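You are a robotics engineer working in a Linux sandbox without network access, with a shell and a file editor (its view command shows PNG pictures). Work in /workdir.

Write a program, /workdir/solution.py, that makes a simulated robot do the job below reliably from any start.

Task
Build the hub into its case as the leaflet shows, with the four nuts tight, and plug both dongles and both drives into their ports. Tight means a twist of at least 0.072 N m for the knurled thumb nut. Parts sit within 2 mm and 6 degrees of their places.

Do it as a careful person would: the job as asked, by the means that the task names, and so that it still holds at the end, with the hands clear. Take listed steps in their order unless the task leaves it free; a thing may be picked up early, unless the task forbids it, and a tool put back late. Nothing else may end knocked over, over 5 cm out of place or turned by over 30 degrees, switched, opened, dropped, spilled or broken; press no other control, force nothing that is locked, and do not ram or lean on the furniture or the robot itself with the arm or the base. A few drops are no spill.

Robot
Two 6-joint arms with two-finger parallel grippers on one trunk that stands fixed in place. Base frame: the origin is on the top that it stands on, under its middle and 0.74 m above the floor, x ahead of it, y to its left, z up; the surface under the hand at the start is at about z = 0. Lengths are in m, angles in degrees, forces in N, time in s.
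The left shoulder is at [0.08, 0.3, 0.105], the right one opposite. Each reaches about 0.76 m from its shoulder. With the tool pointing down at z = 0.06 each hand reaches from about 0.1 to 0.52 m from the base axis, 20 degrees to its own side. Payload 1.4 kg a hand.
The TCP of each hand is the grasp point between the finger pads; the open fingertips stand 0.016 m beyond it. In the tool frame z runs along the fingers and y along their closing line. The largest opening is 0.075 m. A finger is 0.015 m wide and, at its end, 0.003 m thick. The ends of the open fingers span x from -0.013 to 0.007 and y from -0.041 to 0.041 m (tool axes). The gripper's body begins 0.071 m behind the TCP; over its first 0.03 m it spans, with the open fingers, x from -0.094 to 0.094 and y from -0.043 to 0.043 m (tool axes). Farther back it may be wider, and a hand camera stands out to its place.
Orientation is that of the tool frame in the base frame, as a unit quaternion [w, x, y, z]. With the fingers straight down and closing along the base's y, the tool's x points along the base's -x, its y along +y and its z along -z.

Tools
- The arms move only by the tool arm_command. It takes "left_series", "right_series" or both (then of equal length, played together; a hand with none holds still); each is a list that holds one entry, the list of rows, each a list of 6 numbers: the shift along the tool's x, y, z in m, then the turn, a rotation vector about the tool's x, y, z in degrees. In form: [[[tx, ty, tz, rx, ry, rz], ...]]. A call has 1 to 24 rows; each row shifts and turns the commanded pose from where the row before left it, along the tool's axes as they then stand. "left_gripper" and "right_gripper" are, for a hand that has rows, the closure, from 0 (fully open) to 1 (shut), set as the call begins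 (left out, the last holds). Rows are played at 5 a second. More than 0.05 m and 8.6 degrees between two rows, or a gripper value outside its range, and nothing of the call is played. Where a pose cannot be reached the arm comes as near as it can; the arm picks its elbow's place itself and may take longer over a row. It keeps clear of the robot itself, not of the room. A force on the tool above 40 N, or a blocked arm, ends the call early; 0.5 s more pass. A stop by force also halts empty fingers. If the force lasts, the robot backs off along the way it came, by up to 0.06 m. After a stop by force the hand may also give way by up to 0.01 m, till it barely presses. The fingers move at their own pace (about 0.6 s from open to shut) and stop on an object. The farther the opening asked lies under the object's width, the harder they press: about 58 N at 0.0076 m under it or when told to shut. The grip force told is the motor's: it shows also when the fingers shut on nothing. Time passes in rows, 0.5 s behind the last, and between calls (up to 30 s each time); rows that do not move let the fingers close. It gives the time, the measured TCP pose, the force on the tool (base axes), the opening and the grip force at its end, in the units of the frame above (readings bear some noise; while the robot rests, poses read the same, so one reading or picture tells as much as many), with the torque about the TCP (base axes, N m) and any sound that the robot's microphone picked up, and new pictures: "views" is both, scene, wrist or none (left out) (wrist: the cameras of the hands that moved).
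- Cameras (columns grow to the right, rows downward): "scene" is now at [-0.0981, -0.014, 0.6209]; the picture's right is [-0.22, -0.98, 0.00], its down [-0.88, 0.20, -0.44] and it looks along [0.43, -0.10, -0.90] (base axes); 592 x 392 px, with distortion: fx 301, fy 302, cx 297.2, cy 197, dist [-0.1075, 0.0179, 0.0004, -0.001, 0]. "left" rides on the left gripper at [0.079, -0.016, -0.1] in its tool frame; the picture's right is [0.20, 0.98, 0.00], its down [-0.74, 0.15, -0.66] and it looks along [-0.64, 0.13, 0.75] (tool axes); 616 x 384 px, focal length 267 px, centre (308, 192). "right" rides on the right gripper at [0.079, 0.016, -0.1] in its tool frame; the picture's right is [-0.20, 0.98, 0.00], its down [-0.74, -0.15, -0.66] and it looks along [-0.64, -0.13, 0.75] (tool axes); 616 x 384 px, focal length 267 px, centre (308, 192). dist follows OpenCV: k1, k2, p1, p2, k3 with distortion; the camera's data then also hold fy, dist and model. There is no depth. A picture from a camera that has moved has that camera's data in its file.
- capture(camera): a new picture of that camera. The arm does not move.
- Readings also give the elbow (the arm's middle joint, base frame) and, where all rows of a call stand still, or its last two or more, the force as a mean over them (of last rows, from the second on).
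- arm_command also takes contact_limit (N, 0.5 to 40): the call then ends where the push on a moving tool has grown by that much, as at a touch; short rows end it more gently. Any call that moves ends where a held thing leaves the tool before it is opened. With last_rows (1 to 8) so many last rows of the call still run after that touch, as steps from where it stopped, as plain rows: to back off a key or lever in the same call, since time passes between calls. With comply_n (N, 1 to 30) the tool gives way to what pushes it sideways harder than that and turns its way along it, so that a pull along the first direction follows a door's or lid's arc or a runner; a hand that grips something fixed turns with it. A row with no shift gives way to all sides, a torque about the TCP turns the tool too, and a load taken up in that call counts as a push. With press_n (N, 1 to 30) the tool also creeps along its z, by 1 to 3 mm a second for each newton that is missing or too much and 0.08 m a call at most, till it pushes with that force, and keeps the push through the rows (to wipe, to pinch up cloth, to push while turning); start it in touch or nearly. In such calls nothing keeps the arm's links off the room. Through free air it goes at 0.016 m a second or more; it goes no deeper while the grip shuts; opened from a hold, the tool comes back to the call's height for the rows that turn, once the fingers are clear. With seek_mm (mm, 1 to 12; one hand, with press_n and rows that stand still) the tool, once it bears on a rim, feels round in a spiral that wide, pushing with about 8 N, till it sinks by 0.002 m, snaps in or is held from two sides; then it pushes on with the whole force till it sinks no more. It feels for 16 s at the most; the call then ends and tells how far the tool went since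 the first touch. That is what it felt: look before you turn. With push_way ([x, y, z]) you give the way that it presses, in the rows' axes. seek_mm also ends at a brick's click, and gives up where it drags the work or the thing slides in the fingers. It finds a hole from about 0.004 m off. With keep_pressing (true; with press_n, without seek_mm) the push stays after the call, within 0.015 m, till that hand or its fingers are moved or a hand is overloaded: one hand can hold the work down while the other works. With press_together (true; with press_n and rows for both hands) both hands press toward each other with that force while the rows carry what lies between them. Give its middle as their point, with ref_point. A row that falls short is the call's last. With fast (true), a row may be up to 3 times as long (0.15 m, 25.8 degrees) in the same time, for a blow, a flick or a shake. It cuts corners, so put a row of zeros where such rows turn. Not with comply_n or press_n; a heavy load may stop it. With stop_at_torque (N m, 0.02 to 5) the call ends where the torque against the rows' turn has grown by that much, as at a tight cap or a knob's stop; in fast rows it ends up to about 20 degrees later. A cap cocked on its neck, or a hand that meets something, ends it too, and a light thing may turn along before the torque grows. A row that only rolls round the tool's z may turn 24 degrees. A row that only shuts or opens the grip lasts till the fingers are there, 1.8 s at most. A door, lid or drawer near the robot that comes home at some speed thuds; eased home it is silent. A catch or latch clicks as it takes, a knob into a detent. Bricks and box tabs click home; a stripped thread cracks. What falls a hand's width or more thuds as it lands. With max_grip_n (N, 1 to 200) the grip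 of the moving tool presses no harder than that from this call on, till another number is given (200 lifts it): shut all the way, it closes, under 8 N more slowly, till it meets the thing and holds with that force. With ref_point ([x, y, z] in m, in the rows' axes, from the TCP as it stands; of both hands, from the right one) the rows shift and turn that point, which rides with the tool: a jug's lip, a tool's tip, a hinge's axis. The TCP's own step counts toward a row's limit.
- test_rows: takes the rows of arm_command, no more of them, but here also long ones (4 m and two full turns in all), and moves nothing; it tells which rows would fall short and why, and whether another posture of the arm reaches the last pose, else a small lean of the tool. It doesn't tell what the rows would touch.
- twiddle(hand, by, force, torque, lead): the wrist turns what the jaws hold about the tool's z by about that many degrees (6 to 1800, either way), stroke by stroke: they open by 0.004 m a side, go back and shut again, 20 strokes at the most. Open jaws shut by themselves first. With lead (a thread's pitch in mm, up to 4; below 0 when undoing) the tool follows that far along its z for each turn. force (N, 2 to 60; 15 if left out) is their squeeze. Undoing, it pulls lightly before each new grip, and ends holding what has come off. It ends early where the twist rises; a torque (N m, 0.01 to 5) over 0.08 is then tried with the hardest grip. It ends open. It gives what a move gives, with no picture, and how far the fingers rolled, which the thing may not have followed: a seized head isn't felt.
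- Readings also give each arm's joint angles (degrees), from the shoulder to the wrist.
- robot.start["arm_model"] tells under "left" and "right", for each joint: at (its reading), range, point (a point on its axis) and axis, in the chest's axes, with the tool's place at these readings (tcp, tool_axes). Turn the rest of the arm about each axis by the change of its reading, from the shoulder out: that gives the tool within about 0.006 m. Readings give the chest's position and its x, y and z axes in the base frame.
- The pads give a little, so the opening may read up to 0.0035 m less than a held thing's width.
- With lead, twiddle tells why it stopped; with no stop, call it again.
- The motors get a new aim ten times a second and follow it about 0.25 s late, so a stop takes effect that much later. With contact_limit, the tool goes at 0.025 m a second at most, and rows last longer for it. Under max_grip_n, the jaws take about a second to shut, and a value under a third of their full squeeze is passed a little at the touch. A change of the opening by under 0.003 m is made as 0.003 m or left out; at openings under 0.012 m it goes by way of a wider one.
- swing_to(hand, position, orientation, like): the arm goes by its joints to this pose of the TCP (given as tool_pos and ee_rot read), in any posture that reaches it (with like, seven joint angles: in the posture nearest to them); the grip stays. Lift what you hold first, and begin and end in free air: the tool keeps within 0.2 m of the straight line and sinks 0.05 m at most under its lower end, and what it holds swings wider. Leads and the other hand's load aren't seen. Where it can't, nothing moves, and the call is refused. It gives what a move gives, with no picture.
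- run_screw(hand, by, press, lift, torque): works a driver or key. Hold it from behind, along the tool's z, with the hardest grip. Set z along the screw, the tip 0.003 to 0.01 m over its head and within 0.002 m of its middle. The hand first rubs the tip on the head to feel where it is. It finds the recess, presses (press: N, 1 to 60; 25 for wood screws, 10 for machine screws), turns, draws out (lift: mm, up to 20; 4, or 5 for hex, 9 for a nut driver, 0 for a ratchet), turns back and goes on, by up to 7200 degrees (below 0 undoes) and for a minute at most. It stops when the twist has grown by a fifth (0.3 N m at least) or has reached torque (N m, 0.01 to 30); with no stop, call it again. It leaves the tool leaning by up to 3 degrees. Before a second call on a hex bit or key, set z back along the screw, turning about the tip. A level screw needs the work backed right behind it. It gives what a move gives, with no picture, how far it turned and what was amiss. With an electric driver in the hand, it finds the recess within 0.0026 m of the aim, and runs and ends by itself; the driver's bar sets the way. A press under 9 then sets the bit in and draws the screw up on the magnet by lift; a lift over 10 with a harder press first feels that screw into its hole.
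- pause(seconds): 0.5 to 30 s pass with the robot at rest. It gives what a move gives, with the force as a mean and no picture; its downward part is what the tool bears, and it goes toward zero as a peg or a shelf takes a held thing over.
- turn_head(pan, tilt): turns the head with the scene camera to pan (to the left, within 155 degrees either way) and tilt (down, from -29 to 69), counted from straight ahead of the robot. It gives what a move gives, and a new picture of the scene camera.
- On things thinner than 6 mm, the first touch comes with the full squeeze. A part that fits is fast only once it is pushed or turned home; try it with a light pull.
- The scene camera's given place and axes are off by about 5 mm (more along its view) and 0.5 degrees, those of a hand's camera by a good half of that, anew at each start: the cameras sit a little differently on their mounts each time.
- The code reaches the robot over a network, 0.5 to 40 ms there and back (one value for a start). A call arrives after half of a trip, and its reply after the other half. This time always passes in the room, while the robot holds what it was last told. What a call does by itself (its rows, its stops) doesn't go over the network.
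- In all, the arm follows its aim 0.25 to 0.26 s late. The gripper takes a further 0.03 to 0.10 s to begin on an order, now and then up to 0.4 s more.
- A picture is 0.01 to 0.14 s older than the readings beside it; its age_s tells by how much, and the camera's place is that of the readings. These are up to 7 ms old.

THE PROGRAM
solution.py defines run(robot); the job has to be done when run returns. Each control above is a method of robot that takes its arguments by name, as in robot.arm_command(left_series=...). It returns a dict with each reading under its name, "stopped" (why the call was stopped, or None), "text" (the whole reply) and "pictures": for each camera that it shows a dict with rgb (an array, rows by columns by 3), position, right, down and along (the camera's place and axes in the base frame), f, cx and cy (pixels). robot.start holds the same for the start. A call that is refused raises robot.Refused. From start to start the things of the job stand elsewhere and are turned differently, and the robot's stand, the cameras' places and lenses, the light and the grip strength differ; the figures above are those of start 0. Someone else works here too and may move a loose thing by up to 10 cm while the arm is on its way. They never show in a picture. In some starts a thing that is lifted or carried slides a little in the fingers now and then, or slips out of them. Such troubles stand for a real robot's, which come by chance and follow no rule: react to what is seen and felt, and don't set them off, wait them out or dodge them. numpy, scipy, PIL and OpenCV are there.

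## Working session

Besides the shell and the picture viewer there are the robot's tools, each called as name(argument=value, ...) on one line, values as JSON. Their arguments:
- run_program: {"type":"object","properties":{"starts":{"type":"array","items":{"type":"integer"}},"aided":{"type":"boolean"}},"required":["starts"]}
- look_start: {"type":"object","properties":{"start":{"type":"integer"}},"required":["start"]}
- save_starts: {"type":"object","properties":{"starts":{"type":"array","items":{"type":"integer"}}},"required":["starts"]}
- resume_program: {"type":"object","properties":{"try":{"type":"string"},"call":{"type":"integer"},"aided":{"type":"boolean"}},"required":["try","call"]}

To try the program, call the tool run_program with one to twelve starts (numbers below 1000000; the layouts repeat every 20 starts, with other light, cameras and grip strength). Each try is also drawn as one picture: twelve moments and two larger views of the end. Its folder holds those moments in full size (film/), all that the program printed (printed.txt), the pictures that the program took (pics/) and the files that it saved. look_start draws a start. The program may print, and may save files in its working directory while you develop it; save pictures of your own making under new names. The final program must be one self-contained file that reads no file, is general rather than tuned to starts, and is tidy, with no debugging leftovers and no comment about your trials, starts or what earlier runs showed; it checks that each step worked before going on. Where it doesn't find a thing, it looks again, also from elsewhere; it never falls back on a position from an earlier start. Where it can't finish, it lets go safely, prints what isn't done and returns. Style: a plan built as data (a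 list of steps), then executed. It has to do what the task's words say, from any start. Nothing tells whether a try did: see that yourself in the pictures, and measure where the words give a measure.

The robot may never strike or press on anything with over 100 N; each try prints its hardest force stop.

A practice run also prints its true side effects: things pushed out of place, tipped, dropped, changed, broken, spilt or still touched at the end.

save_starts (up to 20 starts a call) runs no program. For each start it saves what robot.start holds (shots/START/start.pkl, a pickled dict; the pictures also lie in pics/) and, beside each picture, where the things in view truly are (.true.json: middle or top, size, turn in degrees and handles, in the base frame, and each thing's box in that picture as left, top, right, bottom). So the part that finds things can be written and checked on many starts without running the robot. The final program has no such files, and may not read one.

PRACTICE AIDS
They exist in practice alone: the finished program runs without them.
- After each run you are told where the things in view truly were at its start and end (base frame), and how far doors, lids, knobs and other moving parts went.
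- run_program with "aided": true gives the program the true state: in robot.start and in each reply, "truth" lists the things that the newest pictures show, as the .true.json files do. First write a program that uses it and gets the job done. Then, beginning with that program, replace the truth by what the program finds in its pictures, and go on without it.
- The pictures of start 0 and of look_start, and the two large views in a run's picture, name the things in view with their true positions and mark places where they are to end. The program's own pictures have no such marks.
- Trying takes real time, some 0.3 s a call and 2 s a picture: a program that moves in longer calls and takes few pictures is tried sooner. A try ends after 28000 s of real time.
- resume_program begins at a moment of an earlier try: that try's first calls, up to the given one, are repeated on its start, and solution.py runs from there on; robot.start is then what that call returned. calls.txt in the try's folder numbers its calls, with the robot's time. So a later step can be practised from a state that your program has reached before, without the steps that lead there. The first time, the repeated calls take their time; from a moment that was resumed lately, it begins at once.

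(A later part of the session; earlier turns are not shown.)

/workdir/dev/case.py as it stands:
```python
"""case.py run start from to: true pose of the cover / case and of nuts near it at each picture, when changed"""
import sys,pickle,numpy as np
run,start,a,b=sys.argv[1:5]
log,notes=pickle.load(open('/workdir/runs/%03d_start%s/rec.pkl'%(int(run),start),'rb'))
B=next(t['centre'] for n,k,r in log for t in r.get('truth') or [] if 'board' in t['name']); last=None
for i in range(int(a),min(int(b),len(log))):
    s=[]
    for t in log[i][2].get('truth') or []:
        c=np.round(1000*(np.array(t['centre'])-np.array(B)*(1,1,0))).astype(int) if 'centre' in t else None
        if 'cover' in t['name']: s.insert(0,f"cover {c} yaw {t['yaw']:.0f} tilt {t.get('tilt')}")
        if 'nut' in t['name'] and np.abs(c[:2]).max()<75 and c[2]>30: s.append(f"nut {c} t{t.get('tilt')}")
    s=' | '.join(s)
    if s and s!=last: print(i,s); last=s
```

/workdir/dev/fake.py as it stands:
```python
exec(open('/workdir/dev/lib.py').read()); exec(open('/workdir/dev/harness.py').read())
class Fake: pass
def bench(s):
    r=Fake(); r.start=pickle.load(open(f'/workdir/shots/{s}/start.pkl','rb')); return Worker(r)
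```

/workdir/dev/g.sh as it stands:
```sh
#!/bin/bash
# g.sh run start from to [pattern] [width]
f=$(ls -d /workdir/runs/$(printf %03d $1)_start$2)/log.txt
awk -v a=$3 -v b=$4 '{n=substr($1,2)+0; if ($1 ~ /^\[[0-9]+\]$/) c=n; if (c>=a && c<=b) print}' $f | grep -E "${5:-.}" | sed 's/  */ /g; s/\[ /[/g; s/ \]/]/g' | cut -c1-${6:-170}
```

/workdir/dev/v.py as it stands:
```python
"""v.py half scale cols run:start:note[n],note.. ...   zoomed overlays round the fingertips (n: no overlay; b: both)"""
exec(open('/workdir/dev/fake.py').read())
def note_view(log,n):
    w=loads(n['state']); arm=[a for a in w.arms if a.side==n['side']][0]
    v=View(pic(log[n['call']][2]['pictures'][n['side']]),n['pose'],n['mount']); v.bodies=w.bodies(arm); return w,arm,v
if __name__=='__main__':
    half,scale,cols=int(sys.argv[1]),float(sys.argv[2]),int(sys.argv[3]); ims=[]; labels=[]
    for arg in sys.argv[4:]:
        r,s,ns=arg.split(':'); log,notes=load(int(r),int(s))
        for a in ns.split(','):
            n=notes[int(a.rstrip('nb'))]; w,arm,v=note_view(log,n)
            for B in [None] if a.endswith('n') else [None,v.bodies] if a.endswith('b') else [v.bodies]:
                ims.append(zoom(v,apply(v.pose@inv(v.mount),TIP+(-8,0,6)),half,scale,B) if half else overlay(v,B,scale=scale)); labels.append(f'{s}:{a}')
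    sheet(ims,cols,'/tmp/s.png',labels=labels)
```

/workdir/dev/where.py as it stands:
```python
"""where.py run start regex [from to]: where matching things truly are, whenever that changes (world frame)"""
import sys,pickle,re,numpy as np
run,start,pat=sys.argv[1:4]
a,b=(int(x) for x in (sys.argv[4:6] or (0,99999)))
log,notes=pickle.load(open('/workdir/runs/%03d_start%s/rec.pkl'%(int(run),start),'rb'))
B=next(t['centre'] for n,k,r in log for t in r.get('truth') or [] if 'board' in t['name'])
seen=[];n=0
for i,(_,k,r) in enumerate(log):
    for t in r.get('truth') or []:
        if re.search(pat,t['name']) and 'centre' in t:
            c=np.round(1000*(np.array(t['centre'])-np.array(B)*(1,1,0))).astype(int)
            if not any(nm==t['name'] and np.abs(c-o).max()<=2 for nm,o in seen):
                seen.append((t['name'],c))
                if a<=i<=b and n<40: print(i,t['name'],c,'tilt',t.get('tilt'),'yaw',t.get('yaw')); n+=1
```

```bash
cd /workdir && grep -n "pecked\|blocked\|STEP 1[0-3]" runs/041_start62/log.txt | awk '/STEP 10/{f=1} f' | sed 's/  */ /g' | head -30 | cut -c1-110; python dev/onpost.py 36 37 38 39 40 41 42 | cut -c1-150 | head -60
```

```text
354:[535] STEP 10 screw nut [-23.4 -23.4 29.1]
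365:[553] pecked [0.43 0.07 1.81] [1.6 2.1 5.2]
368:[554] blocked [-0.35 -0.24 -0.6 ] [-0.42 0.02 0.24]
408:[698] STEP 11 screw nut [-23.4 23.4 29.1]
419:[716] pecked [0.29 0.29 1.15] [0.7 0.6 3. ]
422:[717] blocked [ 0.02 0.4 -1.29] [-0.19 -0.59 -0.19]
428:[723] pecked [0.16 0.55 0.84] [3.5 2.1 4.7]
431:[724] blocked [-0.19 0.44 -1.51] [-0.25 -0.52 -0.12]
437:[731] pecked [0.16 0.6 0.96] [1.9 3.3 5.3]
440:[732] blocked [-0.15 0.46 -1.5 ] [-0.23 -0.55 -0.14]
446:[739] pecked [-0.87 0.51 1.03] [1.4 1.7 4.8]
449:[740] blocked [-0.19 0.54 -1.54] [-0.19 -0.54 -0.17]
455:[747] pecked [ 0.8 -0.39 0.85] [1.7 0.2 3.5]
458:[748] blocked [-0.21 0.67 -1.58] [-0.07 -0.54 -0.22]
464:[753] pecked [-0.33 0.65 0.67] [3.9 3.1 2.6]
467:[754] blocked [-0.22 0.69 -1.63] [-0.07 -0.54 -0.22]
473:[761] pecked [ 0.63 -0.25 0.76] [ 1. -2.5 0.8]
476:[762] blocked [-0.21 0.59 -1.62] [-0.13 -0.54 -0.18]
675:[933] pecked [0.37 0.65 4.32] [-0.1 -0.3 0.3]
678:[934] blocked [0.71 0.59 1.74] [ 1.42 -0.94 -0.27]
690:[941] pecked [-0.79 0.06 5.08] [ 0.1 0.1 -0.3]
701:[948] pecked [1.08 1.11 4.77] [-0. -0.4 1.7]
704:[949] blocked [1.53 1.26 2.49] [ 2.39 -1.75 -0.58]
716:[956] pecked [0.91 0.9 7.07] [ 0.1 -0.2 1.5]
725:[961] pecked [-1.86 0.07 4.43] [-0.8 -0.5 1.3]
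728:[962] blocked [-2.27 -0.5 2. ] [0.76 1.33 1.2 ]
740:[969] pecked [1.16 0.99 4.76] [ 0.9 -1.4 0.6]
743:[970] blocked [2.02 1.31 2.24] [ 2.31 -2.1 -0.86]
753:[975] pecked [-2.19 0.12 4.68] [-0.5 -0.7 0.9]
756:[976] blocked [-1.88 0.19 2.28] [1.47 0.96 1.13]
z 61 n 8 cross [ 0.77  0.83  1.35 10.95 11.02 11.05] missz [-4.78 -3.03  0.54  0.83  0.85]
z 63 n 187 cross [0.01 0.13 0.28 0.55 0.61 0.9 ] missz [-0.59  0.83  1.21  1.62  2.81]
z 64 n 9 cross [0.71 1.66 2.16 2.84 3.17 3.32] missz [-0.49 -0.44  0.1   1.09  1.28]
z 70 n 1 cross [3.76 3.76 3.76 3.76 3.76 3.76] missz [-4.37 -4.37 -4.37 -4.37 -4.37]
036_start26 438 1 z 63 0.54 [ 0.72  0.42 -1.07] [-0.16  0.42  1.49] 0.39
036_start26 593 1 z 63 0.56 [ 0.86  0.71 -1.31] [0.37 0.7  0.95] 0.42
036_start29 583 1 z 63 0.53 [-0.01  0.44 -1.12] [ 0.99 -0.09  1.08] 0.7
036_start33 582 1 z 63 0.64 [ 0.3   0.7  -0.38] [0.65 0.21 1.24] 0.66
036_start35 576 1 z 63 0.70 [ 0.29  0.45 -0.88] [-0.71  0.15  1.35] 0.67
036_start35 584 2 z 64 2.38 [-0.4  -1.49 -2.34] [-0.62 -0.43  0.1 ] 0.56
036_start38 581 1 z 63 0.42 [ 0.56  0.32 -0.58] [0.42 0.03 1.43] 0.69
039_start42 544 1 z 63 0.58 [ 0.1  0.5 -1. ] [-0.44  0.35  0.83] 0.46
039_start42 552 2 z 64 2.72 [ 1.63 -0.19 -2.49] [ 1.38 -0.23 -0.43] 0.3
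039_start42 560 3 z 63 0.59 [ 0.34  0.35 -0.54] [-0.39  0.33  1.56] 0.45
039_start42 568 4 z 63 0.58 [-0.19  0.69 -1.53] [-0.83 -0.13  0.6 ] 0.41
039_start42 576 5 z 63 0.46 [-0.19  0.69 -1.3 ] [ 0.7  -0.15  0.6 ] 0.36
039_start45 370 1 z 63 0.42 [ 0.69  0.73 -1.04] [-0.18  0.04  1.4 ] 0.54
039_start46 376 1 z 63 0.47 [ 0.68  0.51 -1.05] [-0.08  0.61  1.09] 0.56
039_start47 403 1 z 63 0.56 [ 0.78  0.56 -1.26] [ 0.27 -0.48  1.29] 0.58
039_start48 453 1 z 63 0.62 [ 0.87  0.61 -1.48] [0.43 0.9  0.86] 0.68
039_start48 459 2 z 63 0.50 [ 0.79  0.79 -1.63] [0.46 0.5  0.85] 0.71
039_start48 611 1 z 63 0.45 [ 0.45 -0.07 -0.11] [ 0.04 -0.24  1.4 ] 0.63
039_start48 757 1 z 63 0.47 [ 0.29  0.1  -0.99] [-0.31  0.01  1.03] 0.66
039_start50 506 1 z 63 0.52 [-1.83  0.88 -2.85] [-0.76  0.13 -0.59] 0.69
039_start50 679 1 z 63 0.45 [ 0.64  0.46 -0.79] [-0.3   0.1   1.21] 0.7
039_start50 834 1 z 63 0.50 [ 0.04  0.24 -0.93] [-0.14 -0.2   1.23] 0.74
039_start51 360 1 z 64 2.15 [ 1.04 -0.01 -2.26] [-0.   -0.1   0.21] 0.71
039_start51 506 1 z 63 0.47 [-0.19 -0.03 -0.99] [-0.37 -0.1   1.23] 0.66
039_start52 834 1 z 63 0.54 [ 0.75  0.56 -1.36] [0.06 0.28 0.76] 0.55
039_start56 571 1 z 63 0.58 [ 0.25  0.3  -0.75] [0.91 0.21 1.3 ] 0.75
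039_start56 579 2 z 63 0.47 [-0.3   0.77 -1.5 ] [0.02 0.29 0.74] 0.82
041_start61 742 1 z 63 0.45 [ 0.42  0.53 -1.31] [0.11 0.35 0.95] 0.62
041_start64 485 1 z 63 0.44 [-0.3  -0.21 -0.55] [-0.34 -0.04  1.62] 0.64
041_start65 433 1 z 63 0.90 [ 0.1  -0.63 -0.74] [ 0.41 -0.65  1.05] 0.75
041_start65 440 2 z 63 0.47 [-1.09  0.14 -1.  ] [0.51 0.45 0.61] 0.65
041_start66 782 1 z 63 0.46 [ 0.32 -0.11 -0.53] [ 0.22 -0.39  1.41] 0.61
041_start67 668 2 z 70 3.76 [-0.17  0.06 -6.99] [-0.52 -0.24 -4.37] 0.27
041_start67 673 3 z 61 0.86 [ 0.18  0.19 -1.51] [-0.15  0.06  0.71] 0.06
041_start67 681 4 z 61 0.93 [ 0.29 -0.08 -1.29] [ 0.11 -0.42  0.82] 0.1
041_start67 689 5 z 61 0.77 [-1.57  1.07 -1.62] [-1.87  0.84  0.43] 0.12
041_start67 695 6 z 61 1.61 [ 0.79 -0.59 -1.46] [ 0.44 -0.9   0.57] 0.33
041_start67 703 7 z 61 1.08 [-0.41  1.71 -1.46] [-0.92  1.57  0.85] 0.23
041_start67 709 8 z 61 2.07 [ 1.   -1.16 -1.45] [ 0.5  -1.32  0.51] 0.5
041_start67 804 9 z 61 10.91 [ 8.25 -2.1  -7.34] [ 6.52 -1.28 -4.78] 0.55
041_start67 812 10 z 61 11.05 [ 9.23 -3.   -5.29] [ 6.65 -0.65 -2.28] 0.59
041_start68 499 1 z 63 0.46 [ 0.66  0.65 -1.35] [0.88 0.47 1.16] 0.69
041_start69 614 1 z 63 0.55 [-0.04  0.21 -1.17] [-0.33  0.53  1.35] 0.76
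041_start69 784 1 z 63 0.47 [-0.05  0.28 -1.18] [ 0.08 -0.01  1.11] 0.71
041_start71 418 1 z 63 0.72 [-1.37  0.32 -0.84] [-0.79  0.14  1.2 ] 0.58
041_start71 426 2 z 64 3.32 [ 2.18 -1.18 -2.24] [-0.07  0.28  0.26] 0.62
041_start71 434 3 z 64 2.16 [ 1.19 -1.22 -1.34] [ 0.45 -0.43  1.28] 0.51
041_start71 442 4 z 63 0.46 [-1.11  0.18 -0.96] [-1.47  0.69  1.47] 0.63
041_start71 607 1 z 63 0.55 [-0.12 -0.19 -0.88] [ 0.07 -0.53  1.38] 0.64
041_start72 587 1 z 63 0.43 [ 0.73  0.31 -0.96] [0.59 0.62 1.  ] 0.47
042_start201 822 1 z 63 0.45 [ 0.25  0.45 -1.34] [-0.17 -0.37  0.91] 0.69
042_start201 1025 1 z 64 1.89 [-0.69 -0.47 -2.35] [-1.15 -0.56 -0.08] 0.35
042_start201 1033 2 z 64 0.71 [ 0.87  1.32 -1.38] [0.37 0.47 1.04] 0.48
042_start202 574 1 z 63 0.60 [ 0.    0.46 -1.2 ] [0.44 0.5  0.95] 0.67
042_start202 734 1 z 63 0.44 [ 0.08  0.39 -0.93] [ 0.02 -0.1   0.98] 0.65
042_start202 885 1 z 64 2.20 [-1.01 -0.18 -2.78] [-1.26 -0.78 -0.49] 0.8
```

```bash
cd /workdir && python dev/case.py 41 62 714 770 | cut -c1-120; echo ---201; python dev/case.py 42 201 1018 1050 | cut -c1-150;  echo ---202; python dev/case.py 42 202 880 900 | cut -c1-170; echo ---71;  python dev/case.py 41 71 414 450 | cut -c1-150
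```

```text
714 cover [-10   0  55] yaw -91 tilt 0 | nut [-33  25  69] t1 | nut [-34 -23  61] t0
715 cover [-10   0  55] yaw -91 tilt 0 | nut [-33  24  68] t0 | nut [-34 -23  61] t0
716 cover [-10   0  55] yaw -91 tilt 0 | nut [-33  24  63] t0 | nut [-34 -23  61] t0
718 cover [-10   0  55] yaw -90 tilt 1 | nut [-33  24  64] t1 | nut [-33 -23  62] t1
719 cover [-10   0  55] yaw -90 tilt 0 | nut [-33  24  64] t1 | nut [-34 -23  61] t0
720 cover [-10   0  55] yaw -90 tilt 0 | nut [-34  24  67] t1 | nut [-34 -23  61] t0
721 cover [-10   0  55] yaw -90 tilt 0 | nut [-33  25  69] t1 | nut [-34 -23  61] t0
722 cover [-10   0  55] yaw -90 tilt 0 | nut [-33  24  67] t1 | nut [-34 -23  61] t0
723 cover [-10   0  55] yaw -90 tilt 0 | nut [-33  24  63] t0 | nut [-34 -23  61] t0
725 cover [-10   0  55] yaw -90 tilt 0 | nut [-33  23  65] t0 | nut [-34 -23  61] t0
726 cover [-10   0  55] yaw -90 tilt 0 | nut [-33  24  66] t0 | nut [-34 -23  61] t0
727 cover [-10   0  55] yaw -90 tilt 0 | nut [-33  25  68] t0 | nut [-34 -23  61] t0
728 cover [-10   0  55] yaw -90 tilt 0 | nut [-34  23  67] t0 | nut [-34 -23  61] t0
730 cover [-10   0  55] yaw -90 tilt 0 | nut [-33  25  70] t0 | nut [-34 -23  61] t0
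731 cover [-10   0  55] yaw -90 tilt 0 | nut [-34  24  63] t0 | nut [-34 -23  61] t0
733 cover [-10   0  55] yaw -90 tilt 0 | nut [-34  23  64] t0 | nut [-34 -23  61] t0
735 cover [-10   0  55] yaw -90 tilt 0 | nut [-34  24  65] t0 | nut [-34 -23  61] t0
736 cover [-10   0  55] yaw -90 tilt 0 | nut [-33  25  68] t0 | nut [-34 -23  61] t0
737 cover [-10   0  55] yaw -90 tilt 0 | nut [-34  23  67] t0 | nut [-34 -23  61] t0
738 cover [-10   0  55] yaw -90 tilt 0 | nut [-33  23  67] t0 | nut [-34 -23  61] t0
739 cover [-10   0  55] yaw -90 tilt 0 | nut [-33  24  63] t0 | nut [-33 -23  61] t0
741 cover [-10   0  55] yaw -90 tilt 0 | nut [-33  24  64] t0 | nut [-33 -23  61] t0
744 cover [-10   0  56] yaw -90 tilt 1 | nut [-33  24  65] t1 | nut [-33 -23  62] t1
745 cover [-9  0 56] yaw -90 tilt 2 | nut [-33  23  66] t2 | nut [-33 -23  62] t2
746 cover [-9  0 56] yaw -90 tilt 2 | nut [-33  23  65] t2 | nut [-33 -23  62] t2
747 cover [-10   0  55] yaw -90 tilt 0 | nut [-34  24  63] t0 | nut [-34 -23  61] t0
749 cover [-10   0  55] yaw -90 tilt 0 | nut [-34  24  64] t0 | nut [-34 -23  61] t0
751 cover [-10   0  57] yaw -90 tilt 1 | nut [-33  24  66] t1 | nut [-33 -23  63] t1
752 cover [-10   0  57] yaw -90 tilt 1 | nut [-33  24  65] t1 | nut [-33 -23  63] t1
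753 cover [-10   0  55] yaw -90 tilt 0 | nut [-34  24  63] t0 | nut [-34 -23  61] t0
755 cover [-10   0  56] yaw -90 tilt 0 | nut [-33  24  64] t0 | nut [-33 -23  62] t0
757 cover [-10   0  57] yaw -90 tilt 1 | nut [-33  24  65] t1 | nut [-33 -23  63] t1
758 cover [-10   0  57] yaw -90 tilt 1 | nut [-33  24  66] t1 | nut [-33 -23  63] t1
760 cover [-10   0  58] yaw -90 tilt 1 | nut [-33  24  67] t1 | nut [-33 -23  64] t1
761 cover [-10   0  55] yaw -90 tilt 0 | nut [-34  24  63] t0 | nut [-34 -23  61] t0
764 cover [-17   3  63] yaw -97 tilt 13 | nut [-36  27  78] t13 | nut [-42 -18  72] t13
765 cover [-88  28  49] yaw -100 tilt 25
767 cover [-116   33   51] yaw -102 tilt 62
769 cover [-116   31   62] yaw -102 tilt 61
---201
1018 cover [-10   0  55] yaw -91 tilt 0 | nut [13 24 68] t180 | nut [ 13 -24  61] t0 | nut [-33  24  61] t0 | nut [-33 -23  61] t0
1020 cover [-10   0  55] yaw -91 tilt 0 | nut [14 25 69] t180 | nut [ 13 -24  61] t0 | nut [-33  24  61] t0 | nut [-33 -23  61] t0
1021 cover [-10   0  55] yaw -91 tilt 0 | nut [15 25 68] t179 | nut [ 13 -24  61] t0 | nut [-33  24  61] t0 | nut [-33 -23  61] t0
1022 cover [-10   0  55] yaw -91 tilt 0 | nut [14 27 67] t180 | nut [ 13 -24  61] t0 | nut [-33  24  61] t0 | nut [-33 -23  61] t0
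1023 cover [-10   0  55] yaw -91 tilt 0 | nut [16 26 68] t179 | nut [ 13 -24  61] t0 | nut [-33  24  61] t0 | nut [-33 -23  61] t0
1024 cover [-10   0  55] yaw -91 tilt 0 | nut [15 26 64] t179 | nut [ 13 -24  61] t0 | nut [-33  24  61] t0 | nut [-33 -23  61] t0
1026 cover [-10   0  55] yaw -91 tilt 0 | nut [14 27 67] t180 | nut [ 13 -24  61] t0 | nut [-33  24  61] t0 | nut [-33 -23  61] t0
1028 cover [-10   0  55] yaw -91 tilt 0 | nut [14 25 69] t169 | nut [ 13 -24  61] t0 | nut [-33  24  61] t0 | nut [-33 -23  61] t0
1029 cover [-10   0  55] yaw -91 tilt 0 | nut [15 23 68] t169 | nut [ 13 -24  61] t0 | nut [-33  24  61] t0 | nut [-33 -23  61] t0
1030 cover [-10   0  55] yaw -91 tilt 0 | nut [13 24 68] t169 | nut [ 13 -24  61] t0 | nut [-33  24  61] t0 | nut [-33 -23  61] t0
1031 cover [-10   0  55] yaw -91 tilt 0 | nut [14 24 67] t169 | nut [ 13 -24  61] t0 | nut [-33  24  61] t0 | nut [-33 -23  61] t0
1032 cover [-10   0  55] yaw -91 tilt 0 | nut [13 24 64] t170 | nut [ 13 -24  61] t0 | nut [-33  24  61] t0 | nut [-33 -23  61] t0
1034 cover [-10  -1  55] yaw -91 tilt 0 | nut [14 23 65] t171 | nut [ 13 -24  61] t0 | nut [-33  23  61] t0 | nut [-34 -23  61] t0
1036 cover [-10  -1  55] yaw -91 tilt 0 | nut [13 24 62] t171 | nut [ 13 -24  61] t0 | nut [-33  23  61] t0 | nut [-34 -23  61] t0
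1037 cover [-10  -1  55] yaw -91 tilt 0 | nut [13 24 62] t172 | nut [ 13 -24  61] t0 | nut [-33  23  61] t0 | nut [-34 -23  61] t0
1038 cover [-10   0  55] yaw -91 tilt 0 | nut [14 24 62] t172 | nut [ 13 -23  61] t0 | nut [-33  23  61] t0 | nut [-33 -23  61] t0
1039 cover [-10   0  55] yaw -91 tilt 0 | nut [14 24 62] t172 | nut [ 13 -23  61] t0 | nut [-33  24  61] t0 | nut [-33 -23  61] t0
1040 cover [-10   0  55] yaw -91 tilt 0 | nut [14 23 62] t172 | nut [ 13 -23  61] t0 | nut [-33  24  61] t0 | nut [-33 -23  61] t0
1041 cover [-10   0  55] yaw -91 tilt 0 | nut [14 23 61] t180 | nut [ 13 -23  61] t0 | nut [-33  24  61] t0 | nut [-33 -23  61] t0
1042 cover [-10   0  55] yaw -91 tilt 0 | nut [14 23 61] t180 | nut [ 13 -23  61] t0 | nut [-33  23  61] t0 | nut [-33 -23  61] t0
---202
880 cover [-10   0  55] yaw -91 tilt 0 | nut [-33  24  61] t0 | nut [-34 -23  61] t0 | nut [13 22 66] t0 | nut [ 13 -23  61] t0
881 cover [-10   0  55] yaw -91 tilt 0 | nut [-33  24  61] t0 | nut [-34 -23  61] t0 | nut [13 23 67] t0 | nut [ 13 -23  61] t0
882 cover [-10   0  55] yaw -91 tilt 0 | nut [-33  24  61] t0 | nut [-34 -23  61] t0 | nut [13 24 66] t0 | nut [ 13 -23  61] t0
883 cover [-10   0  55] yaw -91 tilt 0 | nut [-33  24  61] t0 | nut [-34 -23  61] t0 | nut [15 25 66] t0 | nut [ 13 -23  61] t0
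884 cover [-10   0  55] yaw -91 tilt 0 | nut [-33  24  61] t0 | nut [-34 -23  61] t0 | nut [15 25 64] t0 | nut [ 13 -23  61] t0
886 cover [-10   0  55] yaw -91 tilt 0 | nut [-33  24  61] t0 | nut [-34 -23  61] t0 | nut [15 25 70] t0 | nut [ 13 -23  61] t0
889 cover [-10   0  55] yaw -91 tilt 0 | nut [-33  24  61] t0 | nut [-34 -23  61] t0 | nut [15 24 69] t0 | nut [ 13 -23  61] t0
890 cover [-10   0  55] yaw -91 tilt 0 | nut [-33  24  61] t0 | nut [-34 -23  61] t0 | nut [14 24 67] t0 | nut [ 13 -23  61] t0
891 cover [-10   1  55] yaw -90 tilt 0 | nut [-34  24  61] t0 | nut [-34 -23  61] t0 | nut [13 24 63] t0 | nut [ 13 -23  61] t0
---71
414 cover [-10   0  55] yaw -90 tilt 0 | nut [-36 -22  68] t1
415 cover [-10   0  55] yaw -90 tilt 0 | nut [-36 -24  68] t1
416 cover [-10   0  55] yaw -90 tilt 0 | nut [-35 -23  68] t1
417 cover [-10   0  55] yaw -90 tilt 0 | nut [-34 -23  63] t0
419 cover [-10   0  56] yaw -90 tilt 0 | nut [-34 -23  65] t0
421 cover [-10   0  55] yaw -90 tilt 0 | nut [-36 -23  67] t1
422 cover [-10   0  55] yaw -90 tilt 0 | nut [-36 -21  68] t0
423 cover [-10   0  55] yaw -90 tilt 0 | nut [-36 -22  67] t0
424 cover [-10   0  55] yaw -90 tilt 0 | nut [-36 -21  67] t0
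425 cover [-10   0  55] yaw -90 tilt 0 | nut [-36 -22  64] t0
427 cover [-10   0  55] yaw -90 tilt 0 | nut [-33 -24  67] t1
429 cover [-10   0  55] yaw -90 tilt 0 | nut [-33 -24  69] t1
430 cover [-10   0  55] yaw -90 tilt 0 | nut [-36 -23  68] t1
431 cover [-10   0  55] yaw -90 tilt 0 | nut [-36 -22  68] t1
432 cover [-10   0  55] yaw -90 tilt 0 | nut [-36 -23  68] t1
433 cover [-10   0  55] yaw -90 tilt 0 | nut [-36 -22  64] t0
435 cover [-10   0  55] yaw -90 tilt 0 | nut [-36 -24  65] t1
437 cover [-10   0  55] yaw -90 tilt 0 | nut [-33 -24  67] t1
439 cover [-10   0  55] yaw -90 tilt 0 | nut [-32 -24  67] t1
441 cover [-10   0  55] yaw -89 tilt 0 | nut [-33 -24  63] t0
443 cover [-9  0 55] yaw -89 tilt 0 | nut [-33 -24  63] t0
444 cover [-10   0  55] yaw -89 tilt 0 | nut [-33 -24  63] t0
445 cover [-9  0 55] yaw -89 tilt 0 | nut [-33 -24  63] t0
447 cover [-10   0  55] yaw -89 tilt 0 | nut [-33 -24  63] t0
448 cover [-9  0 55] yaw -89 tilt 0 | nut [-33 -24  63] t0
449 cover [-10   0  55] yaw -89 tilt 0 | nut [-33 -24  63] t0
```

```bash
cd /workdir && OMP_NUM_THREADS=1 python dev/v.py 110 4 2 42:211:153b,155b && echo ok
```

```text
ok
```

View /tmp/s.png

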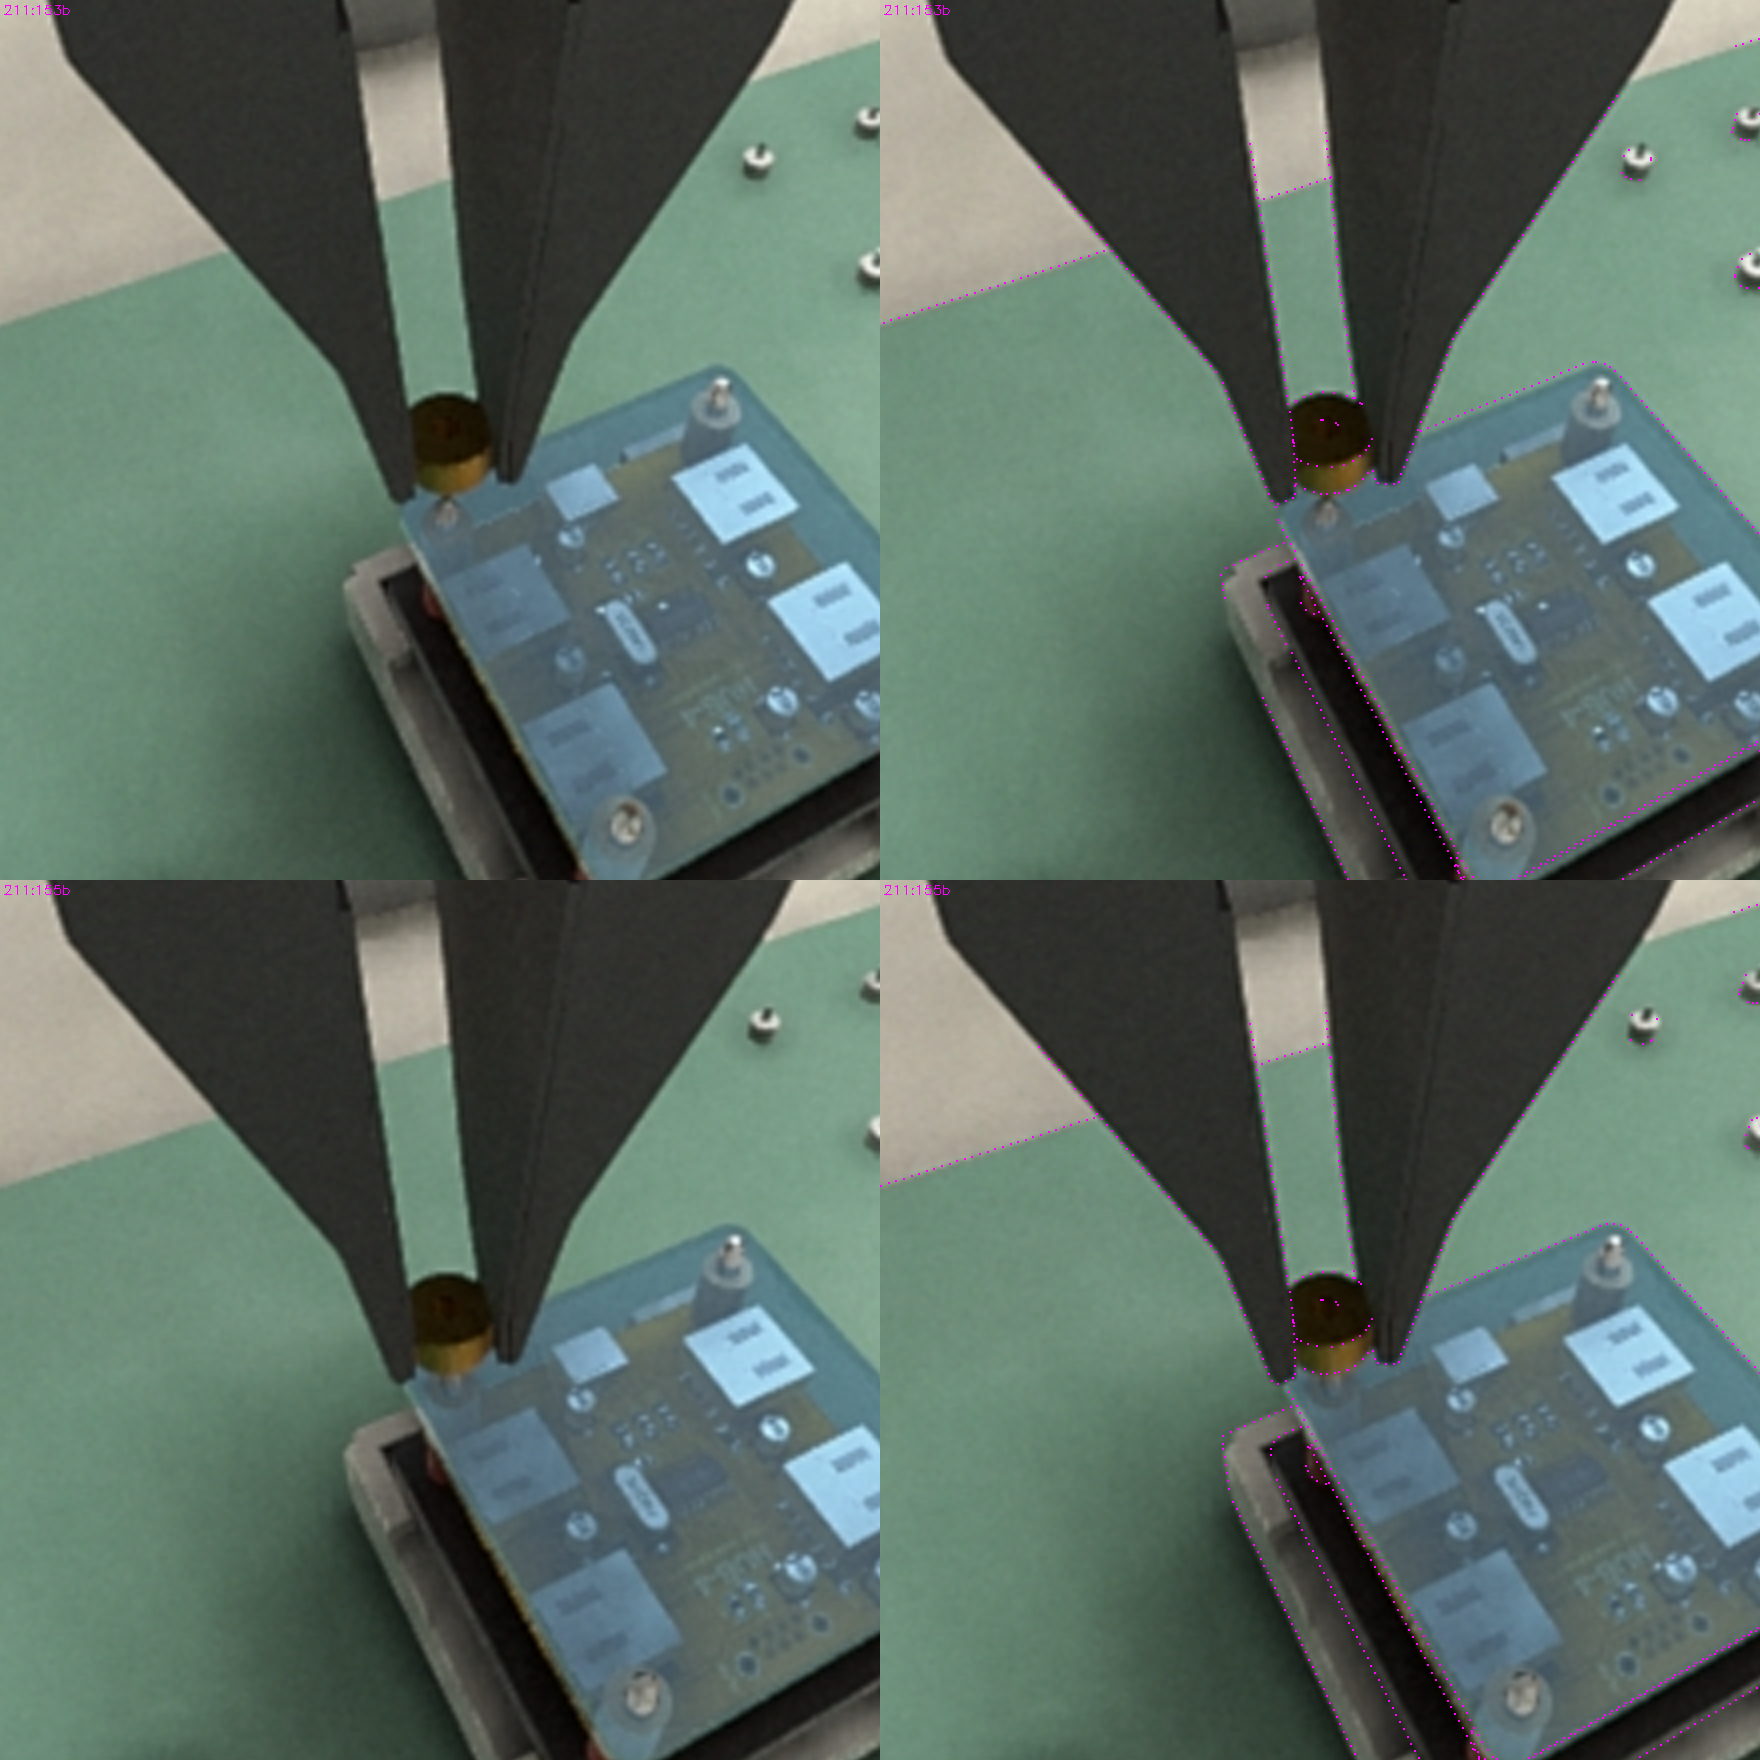

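```bash
cd /workdir && echo 204; python dev/where.py 42 204 'drive' ; dev/g.sh 42 204 1030 1110 'STEP|pick|RETRY|TROUBLE|identify|locate|!' 170; echo 210; python dev/where.py 42 210 'drive' 1240 1300; dev/g.sh 42 210 1248 1272 . 190 | head -40
```

```text
204
0 long drive [  66 -155   23] tilt 90 yaw -90.0
0 long drive [ 66 155  23] tilt 90 yaw -90.0
1099 long drive [  67 -154   30] tilt 89 yaw -91.0
1101 long drive [  67 -155   49] tilt 89 yaw -91.0
1102 long drive [  68 -156   53] tilt 89 yaw -91.0
1103 long drive [  55 -157   50] tilt 88 yaw -91.0
1104 long drive [  56 -159   74] tilt 89 yaw -91.0
1106 long drive [  41 -157   64] tilt 88 yaw -91.0
1107 long drive [  46 -167   18] tilt 90 yaw -87.0
[1031] ! arm_command None ['heard: snap']
[1039] locate dongle note 220 share 0.5 n 27 [-21.91 41.05 44.07] [0.43 0.08 0.12 0. 0. 0.]
[1039] STEP 15 plug_in dongle [11.85 -41.5 12.45]
[1039] pick dongle right [70. -110. 22.5] lean 0.0 yaw,tilt [-0. 34.] -> [1.85 -41.5 43.95] [90. 34.] merit -8.47
[1044] locate dongle note 222 share 0.68 n 96 [68.85 -109.35 22.5] [-1.15 0.65 0. 0. 0. -0.95]
[1077] ! arm_command None ['heard: snap']
[1086] locate dongle note 230 share 0.63 n 48 [1.74 -41.31 44.24] [-0.28 -0.28 0.29 0. 0. 0.]
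[1086] STEP 16 plug_in red drive [11.85 65.5 12.45]
[1086] pick red drive left [46. -155. 22.5] lean 0.0 yaw,tilt [-0. 30.] -> [1.85 65.5 43.95] [-90. 30.] merit -6.36
[1091] locate red drive note 232 share 0.87 n 101 [45.7 -154.9 22.5] [-0.3 0.1 0. 0. 0. 0.3]
[1101] TROUBLE in pick : the red drive sits badly in the jaws
[1101] RETRY the red drive sits badly in the jaws
[1104] ! arm_command None ["left hand out of reach, approached as far as the arm can: row 4 (row 4: the arm can't take that pose from this posture; short by 0.004 m and 0
[1104] TROUBLE in clear_hands : the left arm did not get through
[1104] RETRY the left arm did not get through
[1107] ! arm_command None ['heard: thud']
[1108] TROUBLE in find : the red drive is not to be found
[1108] RETRY the red drive is not to be found
[1110] TROUBLE in find : the red drive is not to be found
[1110] RETRY the red drive is not to be found
210
1260 long drive [ 66 152  26] tilt 89 yaw -90.0
1261 long drive [ 67 154  29] tilt 89 yaw -90.0
1263 long drive [ 67 154  46] tilt 89 yaw -90.0
1264 long drive [ 70 158  61] tilt 90 yaw -90.0
1265 long drive [ 57 155  58] tilt 90 yaw -90.0
1266 long drive [ 57 156  81] tilt 91 yaw -90.0
1267 long drive [ 57 157  85] tilt 91 yaw -90.0
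1268 long drive [ 44 155  83] tilt 91 yaw -90.0
1269 long drive [ 46 159 111] tilt 92 yaw -90.0
1270 long drive [ 47 161 121] tilt 93 yaw -90.0
1271 long drive [ 34 160 125] tilt 93 yaw -90.0
1272 long drive [ 33 159 141] tilt 95 yaw -90.0
1273 long drive [ 33 160 146] tilt 95 yaw -90.0
1274 long drive [ 21 162 143] tilt 94 yaw -90.0
1275 long drive [ 20 164 174] tilt 96 yaw -90.0
1276 long drive [ 21 167 187] tilt 97 yaw -90.0
1277 long drive [  7 168 186] tilt 97 yaw -90.0
1278 long drive [  6 169 210] tilt 99 yaw -89.0
1279 long drive [  6 172 220] tilt 99 yaw -89.0
1280 long drive [ -7 173 223] tilt 100 yaw -89.0
1281 long drive [ -8 173 259] tilt 102 yaw -89.0
1282 long drive [ -8 174 274] tilt 103 yaw -88.0
1283 long drive [-21 174 276] tilt 103 yaw -88.0
1284 long drive [-21 177 294] tilt 105 yaw -88.0
[1248] look left note 266 placed share 0.78 n 618 [-0.64 0.19 -0.23 0.06 0.15 -0.04] [0.29 -0.48 0. 0. 0. -0.3]
[1248] locate red drive note 267 share 0.94 n 68 [2.05 64.59 43.5] [0.37 -0.43 -0.45 0. 0. 0.]
[1248] confirm 0.94 68 [-0.43 -0.37 -0.45]
[1248] CHECKPOINT 17
[1248] STEP 17 plug_in blue drive [-11.85 -65.5 12.45]
[1248] pick blue drive right [46. 155. 22.5] lean 0.0 yaw,tilt [-0. 38.] -> [-21.85 -65.5 43.95] [90. 38.] merit -7.18
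[1253] look right note 268 placed share 0.67 n 500 [1.51 0.61 -0.46 -0.05 0.16 0.12] [0.62 -0.85 0. 0. 0. -0.66]
[1253] locate blue drive note 269 share 0.94 n 100 [46.17 153.29 22.5] [0.17 -1.71 0. 0. 0. -0.04]
[1260] grip 6.9 15.1 52.2
[1262] look right note 270 placed share 0.69 n 447 [-0.23 -0.18 -0.42 -0.08 0.03 0.2] [0.25 -0.01 0. 0. 0. -0.18]
[1262] load note 271 share 0.52 n 30 [-12.4 0.01 27.25] [19.85 0.01 0.1 0. 6.36 0.]
[1263] TROUBLE in pick : the blue drive sits badly in the jaws
[1263] RETRY the blue drive sits badly in the jaws
[1266] TROUBLE in clear_hands : no hand can move the blue drive
[1266] RETRY no hand can move the blue drive
[1269] TROUBLE in clear_hands : no hand can move the blue drive
[1269] RETRY no hand can move the blue drive
[1272] TROUBLE in clear_hands : no hand can move the blue drive
[1272] RETRY no hand can move the blue drive
```

```bash
cd /workdir && for r in 036 037 038 039 041 042; do echo $r $(cat runs/${r}_start*/log.txt | grep -c "pick short") binds $(cat runs/${r}_start*/log.txt | grep -c "binds") off $(cat runs/${r}_start*/log.txt | grep -c "RETRY the spacer does not come off"); done; for s in 201 203 209; do echo == $s; dev/g.sh 42 $s 0 400 'pick short|binds|RETRY|grip -|grip 2.5' 130 | awk '!/binds/{n=0} /binds/{n++} n<3'; done
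```

```text
036 62 binds 0 off 0
037 0 binds 0 off 0
038 0 binds 43 off 0
039 44 binds 12 off 0
041 58 binds 19 off 2
042 57 binds 48 off 6
== 201
[130] pick short spacer left [-115. 141. 19.] lean 0.0 yaw,tilt [15. 10.] -> [-33.4 -23.4 35.5] [-90. 10.] merit -3.5
[136] grip 2.5 6.1 50.8
[151] pick short spacer left [-115. 105. 19.] lean 0.0 yaw,tilt [-30. 0.] -> [-33.4 23.4 35.5] [90. 0.] merit -4.92
[158] grip 2.5 6.0 51.6
[176] pick short spacer left [-115. -105. 19.] lean 0.0 yaw,tilt [-60. 10.] -> [13.4 -23.4 35.5] [-45. 10.] merit -5.21
[182] grip 2.5 6.1 50.6
[199] pick short spacer left [-115. -141. 19.] lean 0.0 yaw,tilt [-60. 10.] -> [13.4 23.4 35.5] [0. 10.] merit -4.95
[205] grip 2.5 6.2 27.8
[208] binds [0.84 -1.15 -2.97] [0.4 0.1 -1.8]
[210] binds [1.19 -0.35 -2.14] [-0.39 2.2 -0.5]
[221] RETRY the spacer does not come off its peg
[233] pick short spacer right [-100.02 -139.93 13.95] lean 90.0 yaw,tilt [-36.13 -38.] -> [-100. -75. 16.85] [60. 38.] merit -7.66
[245] RETRY the hand does not get down to the short spacer
[247] pick short spacer right [-100.19 -139.84 13.95] lean 90.0 yaw,tilt [-35.15 -38.] -> [-100. -75. 16.85] [60. 38.] merit -12.0
[255] grip 2.5 6.1 26.4
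[267] pick short spacer left [-98.51 -72.54 14.25] lean 0.0 yaw,tilt [-15. 10.] -> [13.4 23.4 35.5] [2.23 10.] merit -3.12
[278] grip 2.5 6.1 50.9
[330] grip 2.5 6.2 48.4
[353] grip 2.5 6.1 32.5
[375] grip 2.5 6.1 51.1
== 203
[100] pick short spacer right [-115. -141. 19.] lean 0.0 yaw,tilt [30. 10.] -> [-33.4 -23.4 35.5] [-75. 10.] merit -4.29
[106] grip 2.5 6.2 49.8
[123] pick short spacer right [-115. -105. 19.] lean 0.0 yaw,tilt [30. 10.] -> [-33.4 23.4 35.5] [90. 10.] merit -3.98
[132] grip 2.5 6.2 25.9
[148] pick short spacer right [-115. 105. 19.] lean 0.0 yaw,tilt [60. 10.] -> [13.4 -23.4 35.5] [0. 10.] merit -5.21
[158] grip 2.5 6.2 30.2
[161] binds [1.43 0.39 0.14] [-1.02 -3.99 0.1]
[163] binds [-0.22 -0.85 -0.17] [-0.6 0.3 -3.9]
[174] RETRY the spacer does not come off its peg
[187] pick short spacer right [-115. 141. 19.] lean 0.0 yaw,tilt [120. 10.] -> [13.4 -23.4 35.5] [-0. 10.] merit -5.65
[194] grip 2.5 6.2 49.5
[212] pick short spacer left [-115.21 108.15 19.] lean 0.0 yaw,tilt [-75. 20.] -> [13.4 23.4 35.5] [-0. 20.] merit -6.95
[221] grip 2.5 6.2 46.9
[224] binds [-0.14 0.6 -0.48] [0. 0. 0.]
[226] binds [0.59 0.33 -0.59] [-0.3 -0.4 -5.1]
[237] RETRY the spacer does not come off its peg
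[257] pick short spacer right [-112.95 108.5 19.] lean 0.0 yaw,tilt [60. 10.] -> [13.4 23.4 35.5] [90. 10.] merit -5.9
[269] grip 2.5 5.9 47.3
[272] binds [0. 0.04 -0.3] [-2.82 -3.69 -2.7]
[274] binds [0.03 0.62 -0.2] [-2.02 -3.39 -2.6]
[285] RETRY the spacer does not come off its peg
[302] pick short spacer right [-116.3 107.97 19.] lean 0.0 yaw,tilt [105. 5.] -> [13.4 23.4 35.5] [-0. 5.] merit -6.75
[308] grip 2.5 6.2 46.8
[311] binds [0.12 0.24 -0.33] [-1.61 -1.79 -0.6]
[313] binds [-0.02 1.22 -0.14] [-1.61 -2.59 -2.6]
[324] RETRY the spacer does not come off its peg
[340] pick short spacer left [-113.35 106.78 19.] lean 0.0 yaw,tilt [-120. 25.] -> [13.4 23.4 35.5] [-0. 25.] merit -8.34
[349] grip 2.5 5.9 48.0
[352] binds [0.52 0.22 -0.54] [-1.6 0.11 -2.3]
[354] binds [1.01 0.47 -0.46] [1.49 -1.21 -2.7]
== 209
[191] pick short spacer right [-115. -141. 19.] lean 0.0 yaw,tilt [30. 10.] -> [-33.4 -23.4 35.5] [-75. 10.] merit -4.17
[200] grip 2.5 6.3 23.9
[217] pick short spacer right [-115. -105. 19.] lean 0.0 yaw,tilt [30. 10.] -> [-33.4 23.4 35.5] [90. 10.] merit -4.08
[226] grip 2.5 6.3 28.9
[250] pick short spacer right [-115. 105. 19.] lean 0.0 yaw,tilt [60. 10.] -> [13.4 -23.4 35.5] [0. 10.] merit -5.31
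[256] grip 2.5 6.0 28.9
[259] binds [1.37 0.8 -3.] [-0.7 0.3 -1.]
[261] binds [0.03 1.47 -2.61] [0.2 0.6 -0.8]
[272] RETRY the spacer does not come off its peg
[292] pick short spacer right [-115. 141. 19.] lean 0.0 yaw,tilt [120. 10.] -> [13.4 -23.4 35.5] [-0. 10.] merit -5.76
[303] grip 2.5 6.3 54.3
[329] pick short spacer left [-113.52 112.43 13.95] lean 90.0 yaw,tilt [-96.23 38.] -> [-125. 50. 14.99] [180. -38.] merit -12.81
[339] grip 2.5 6.0 23.2
[349] pick short spacer right [-125. 49.07 14.25] lean 0.0 yaw,tilt [60. 10.] -> [13.4 23.4 35.5] [-1.47 10.] merit -4.03
[360] grip 2.5 6.3 55.0
```

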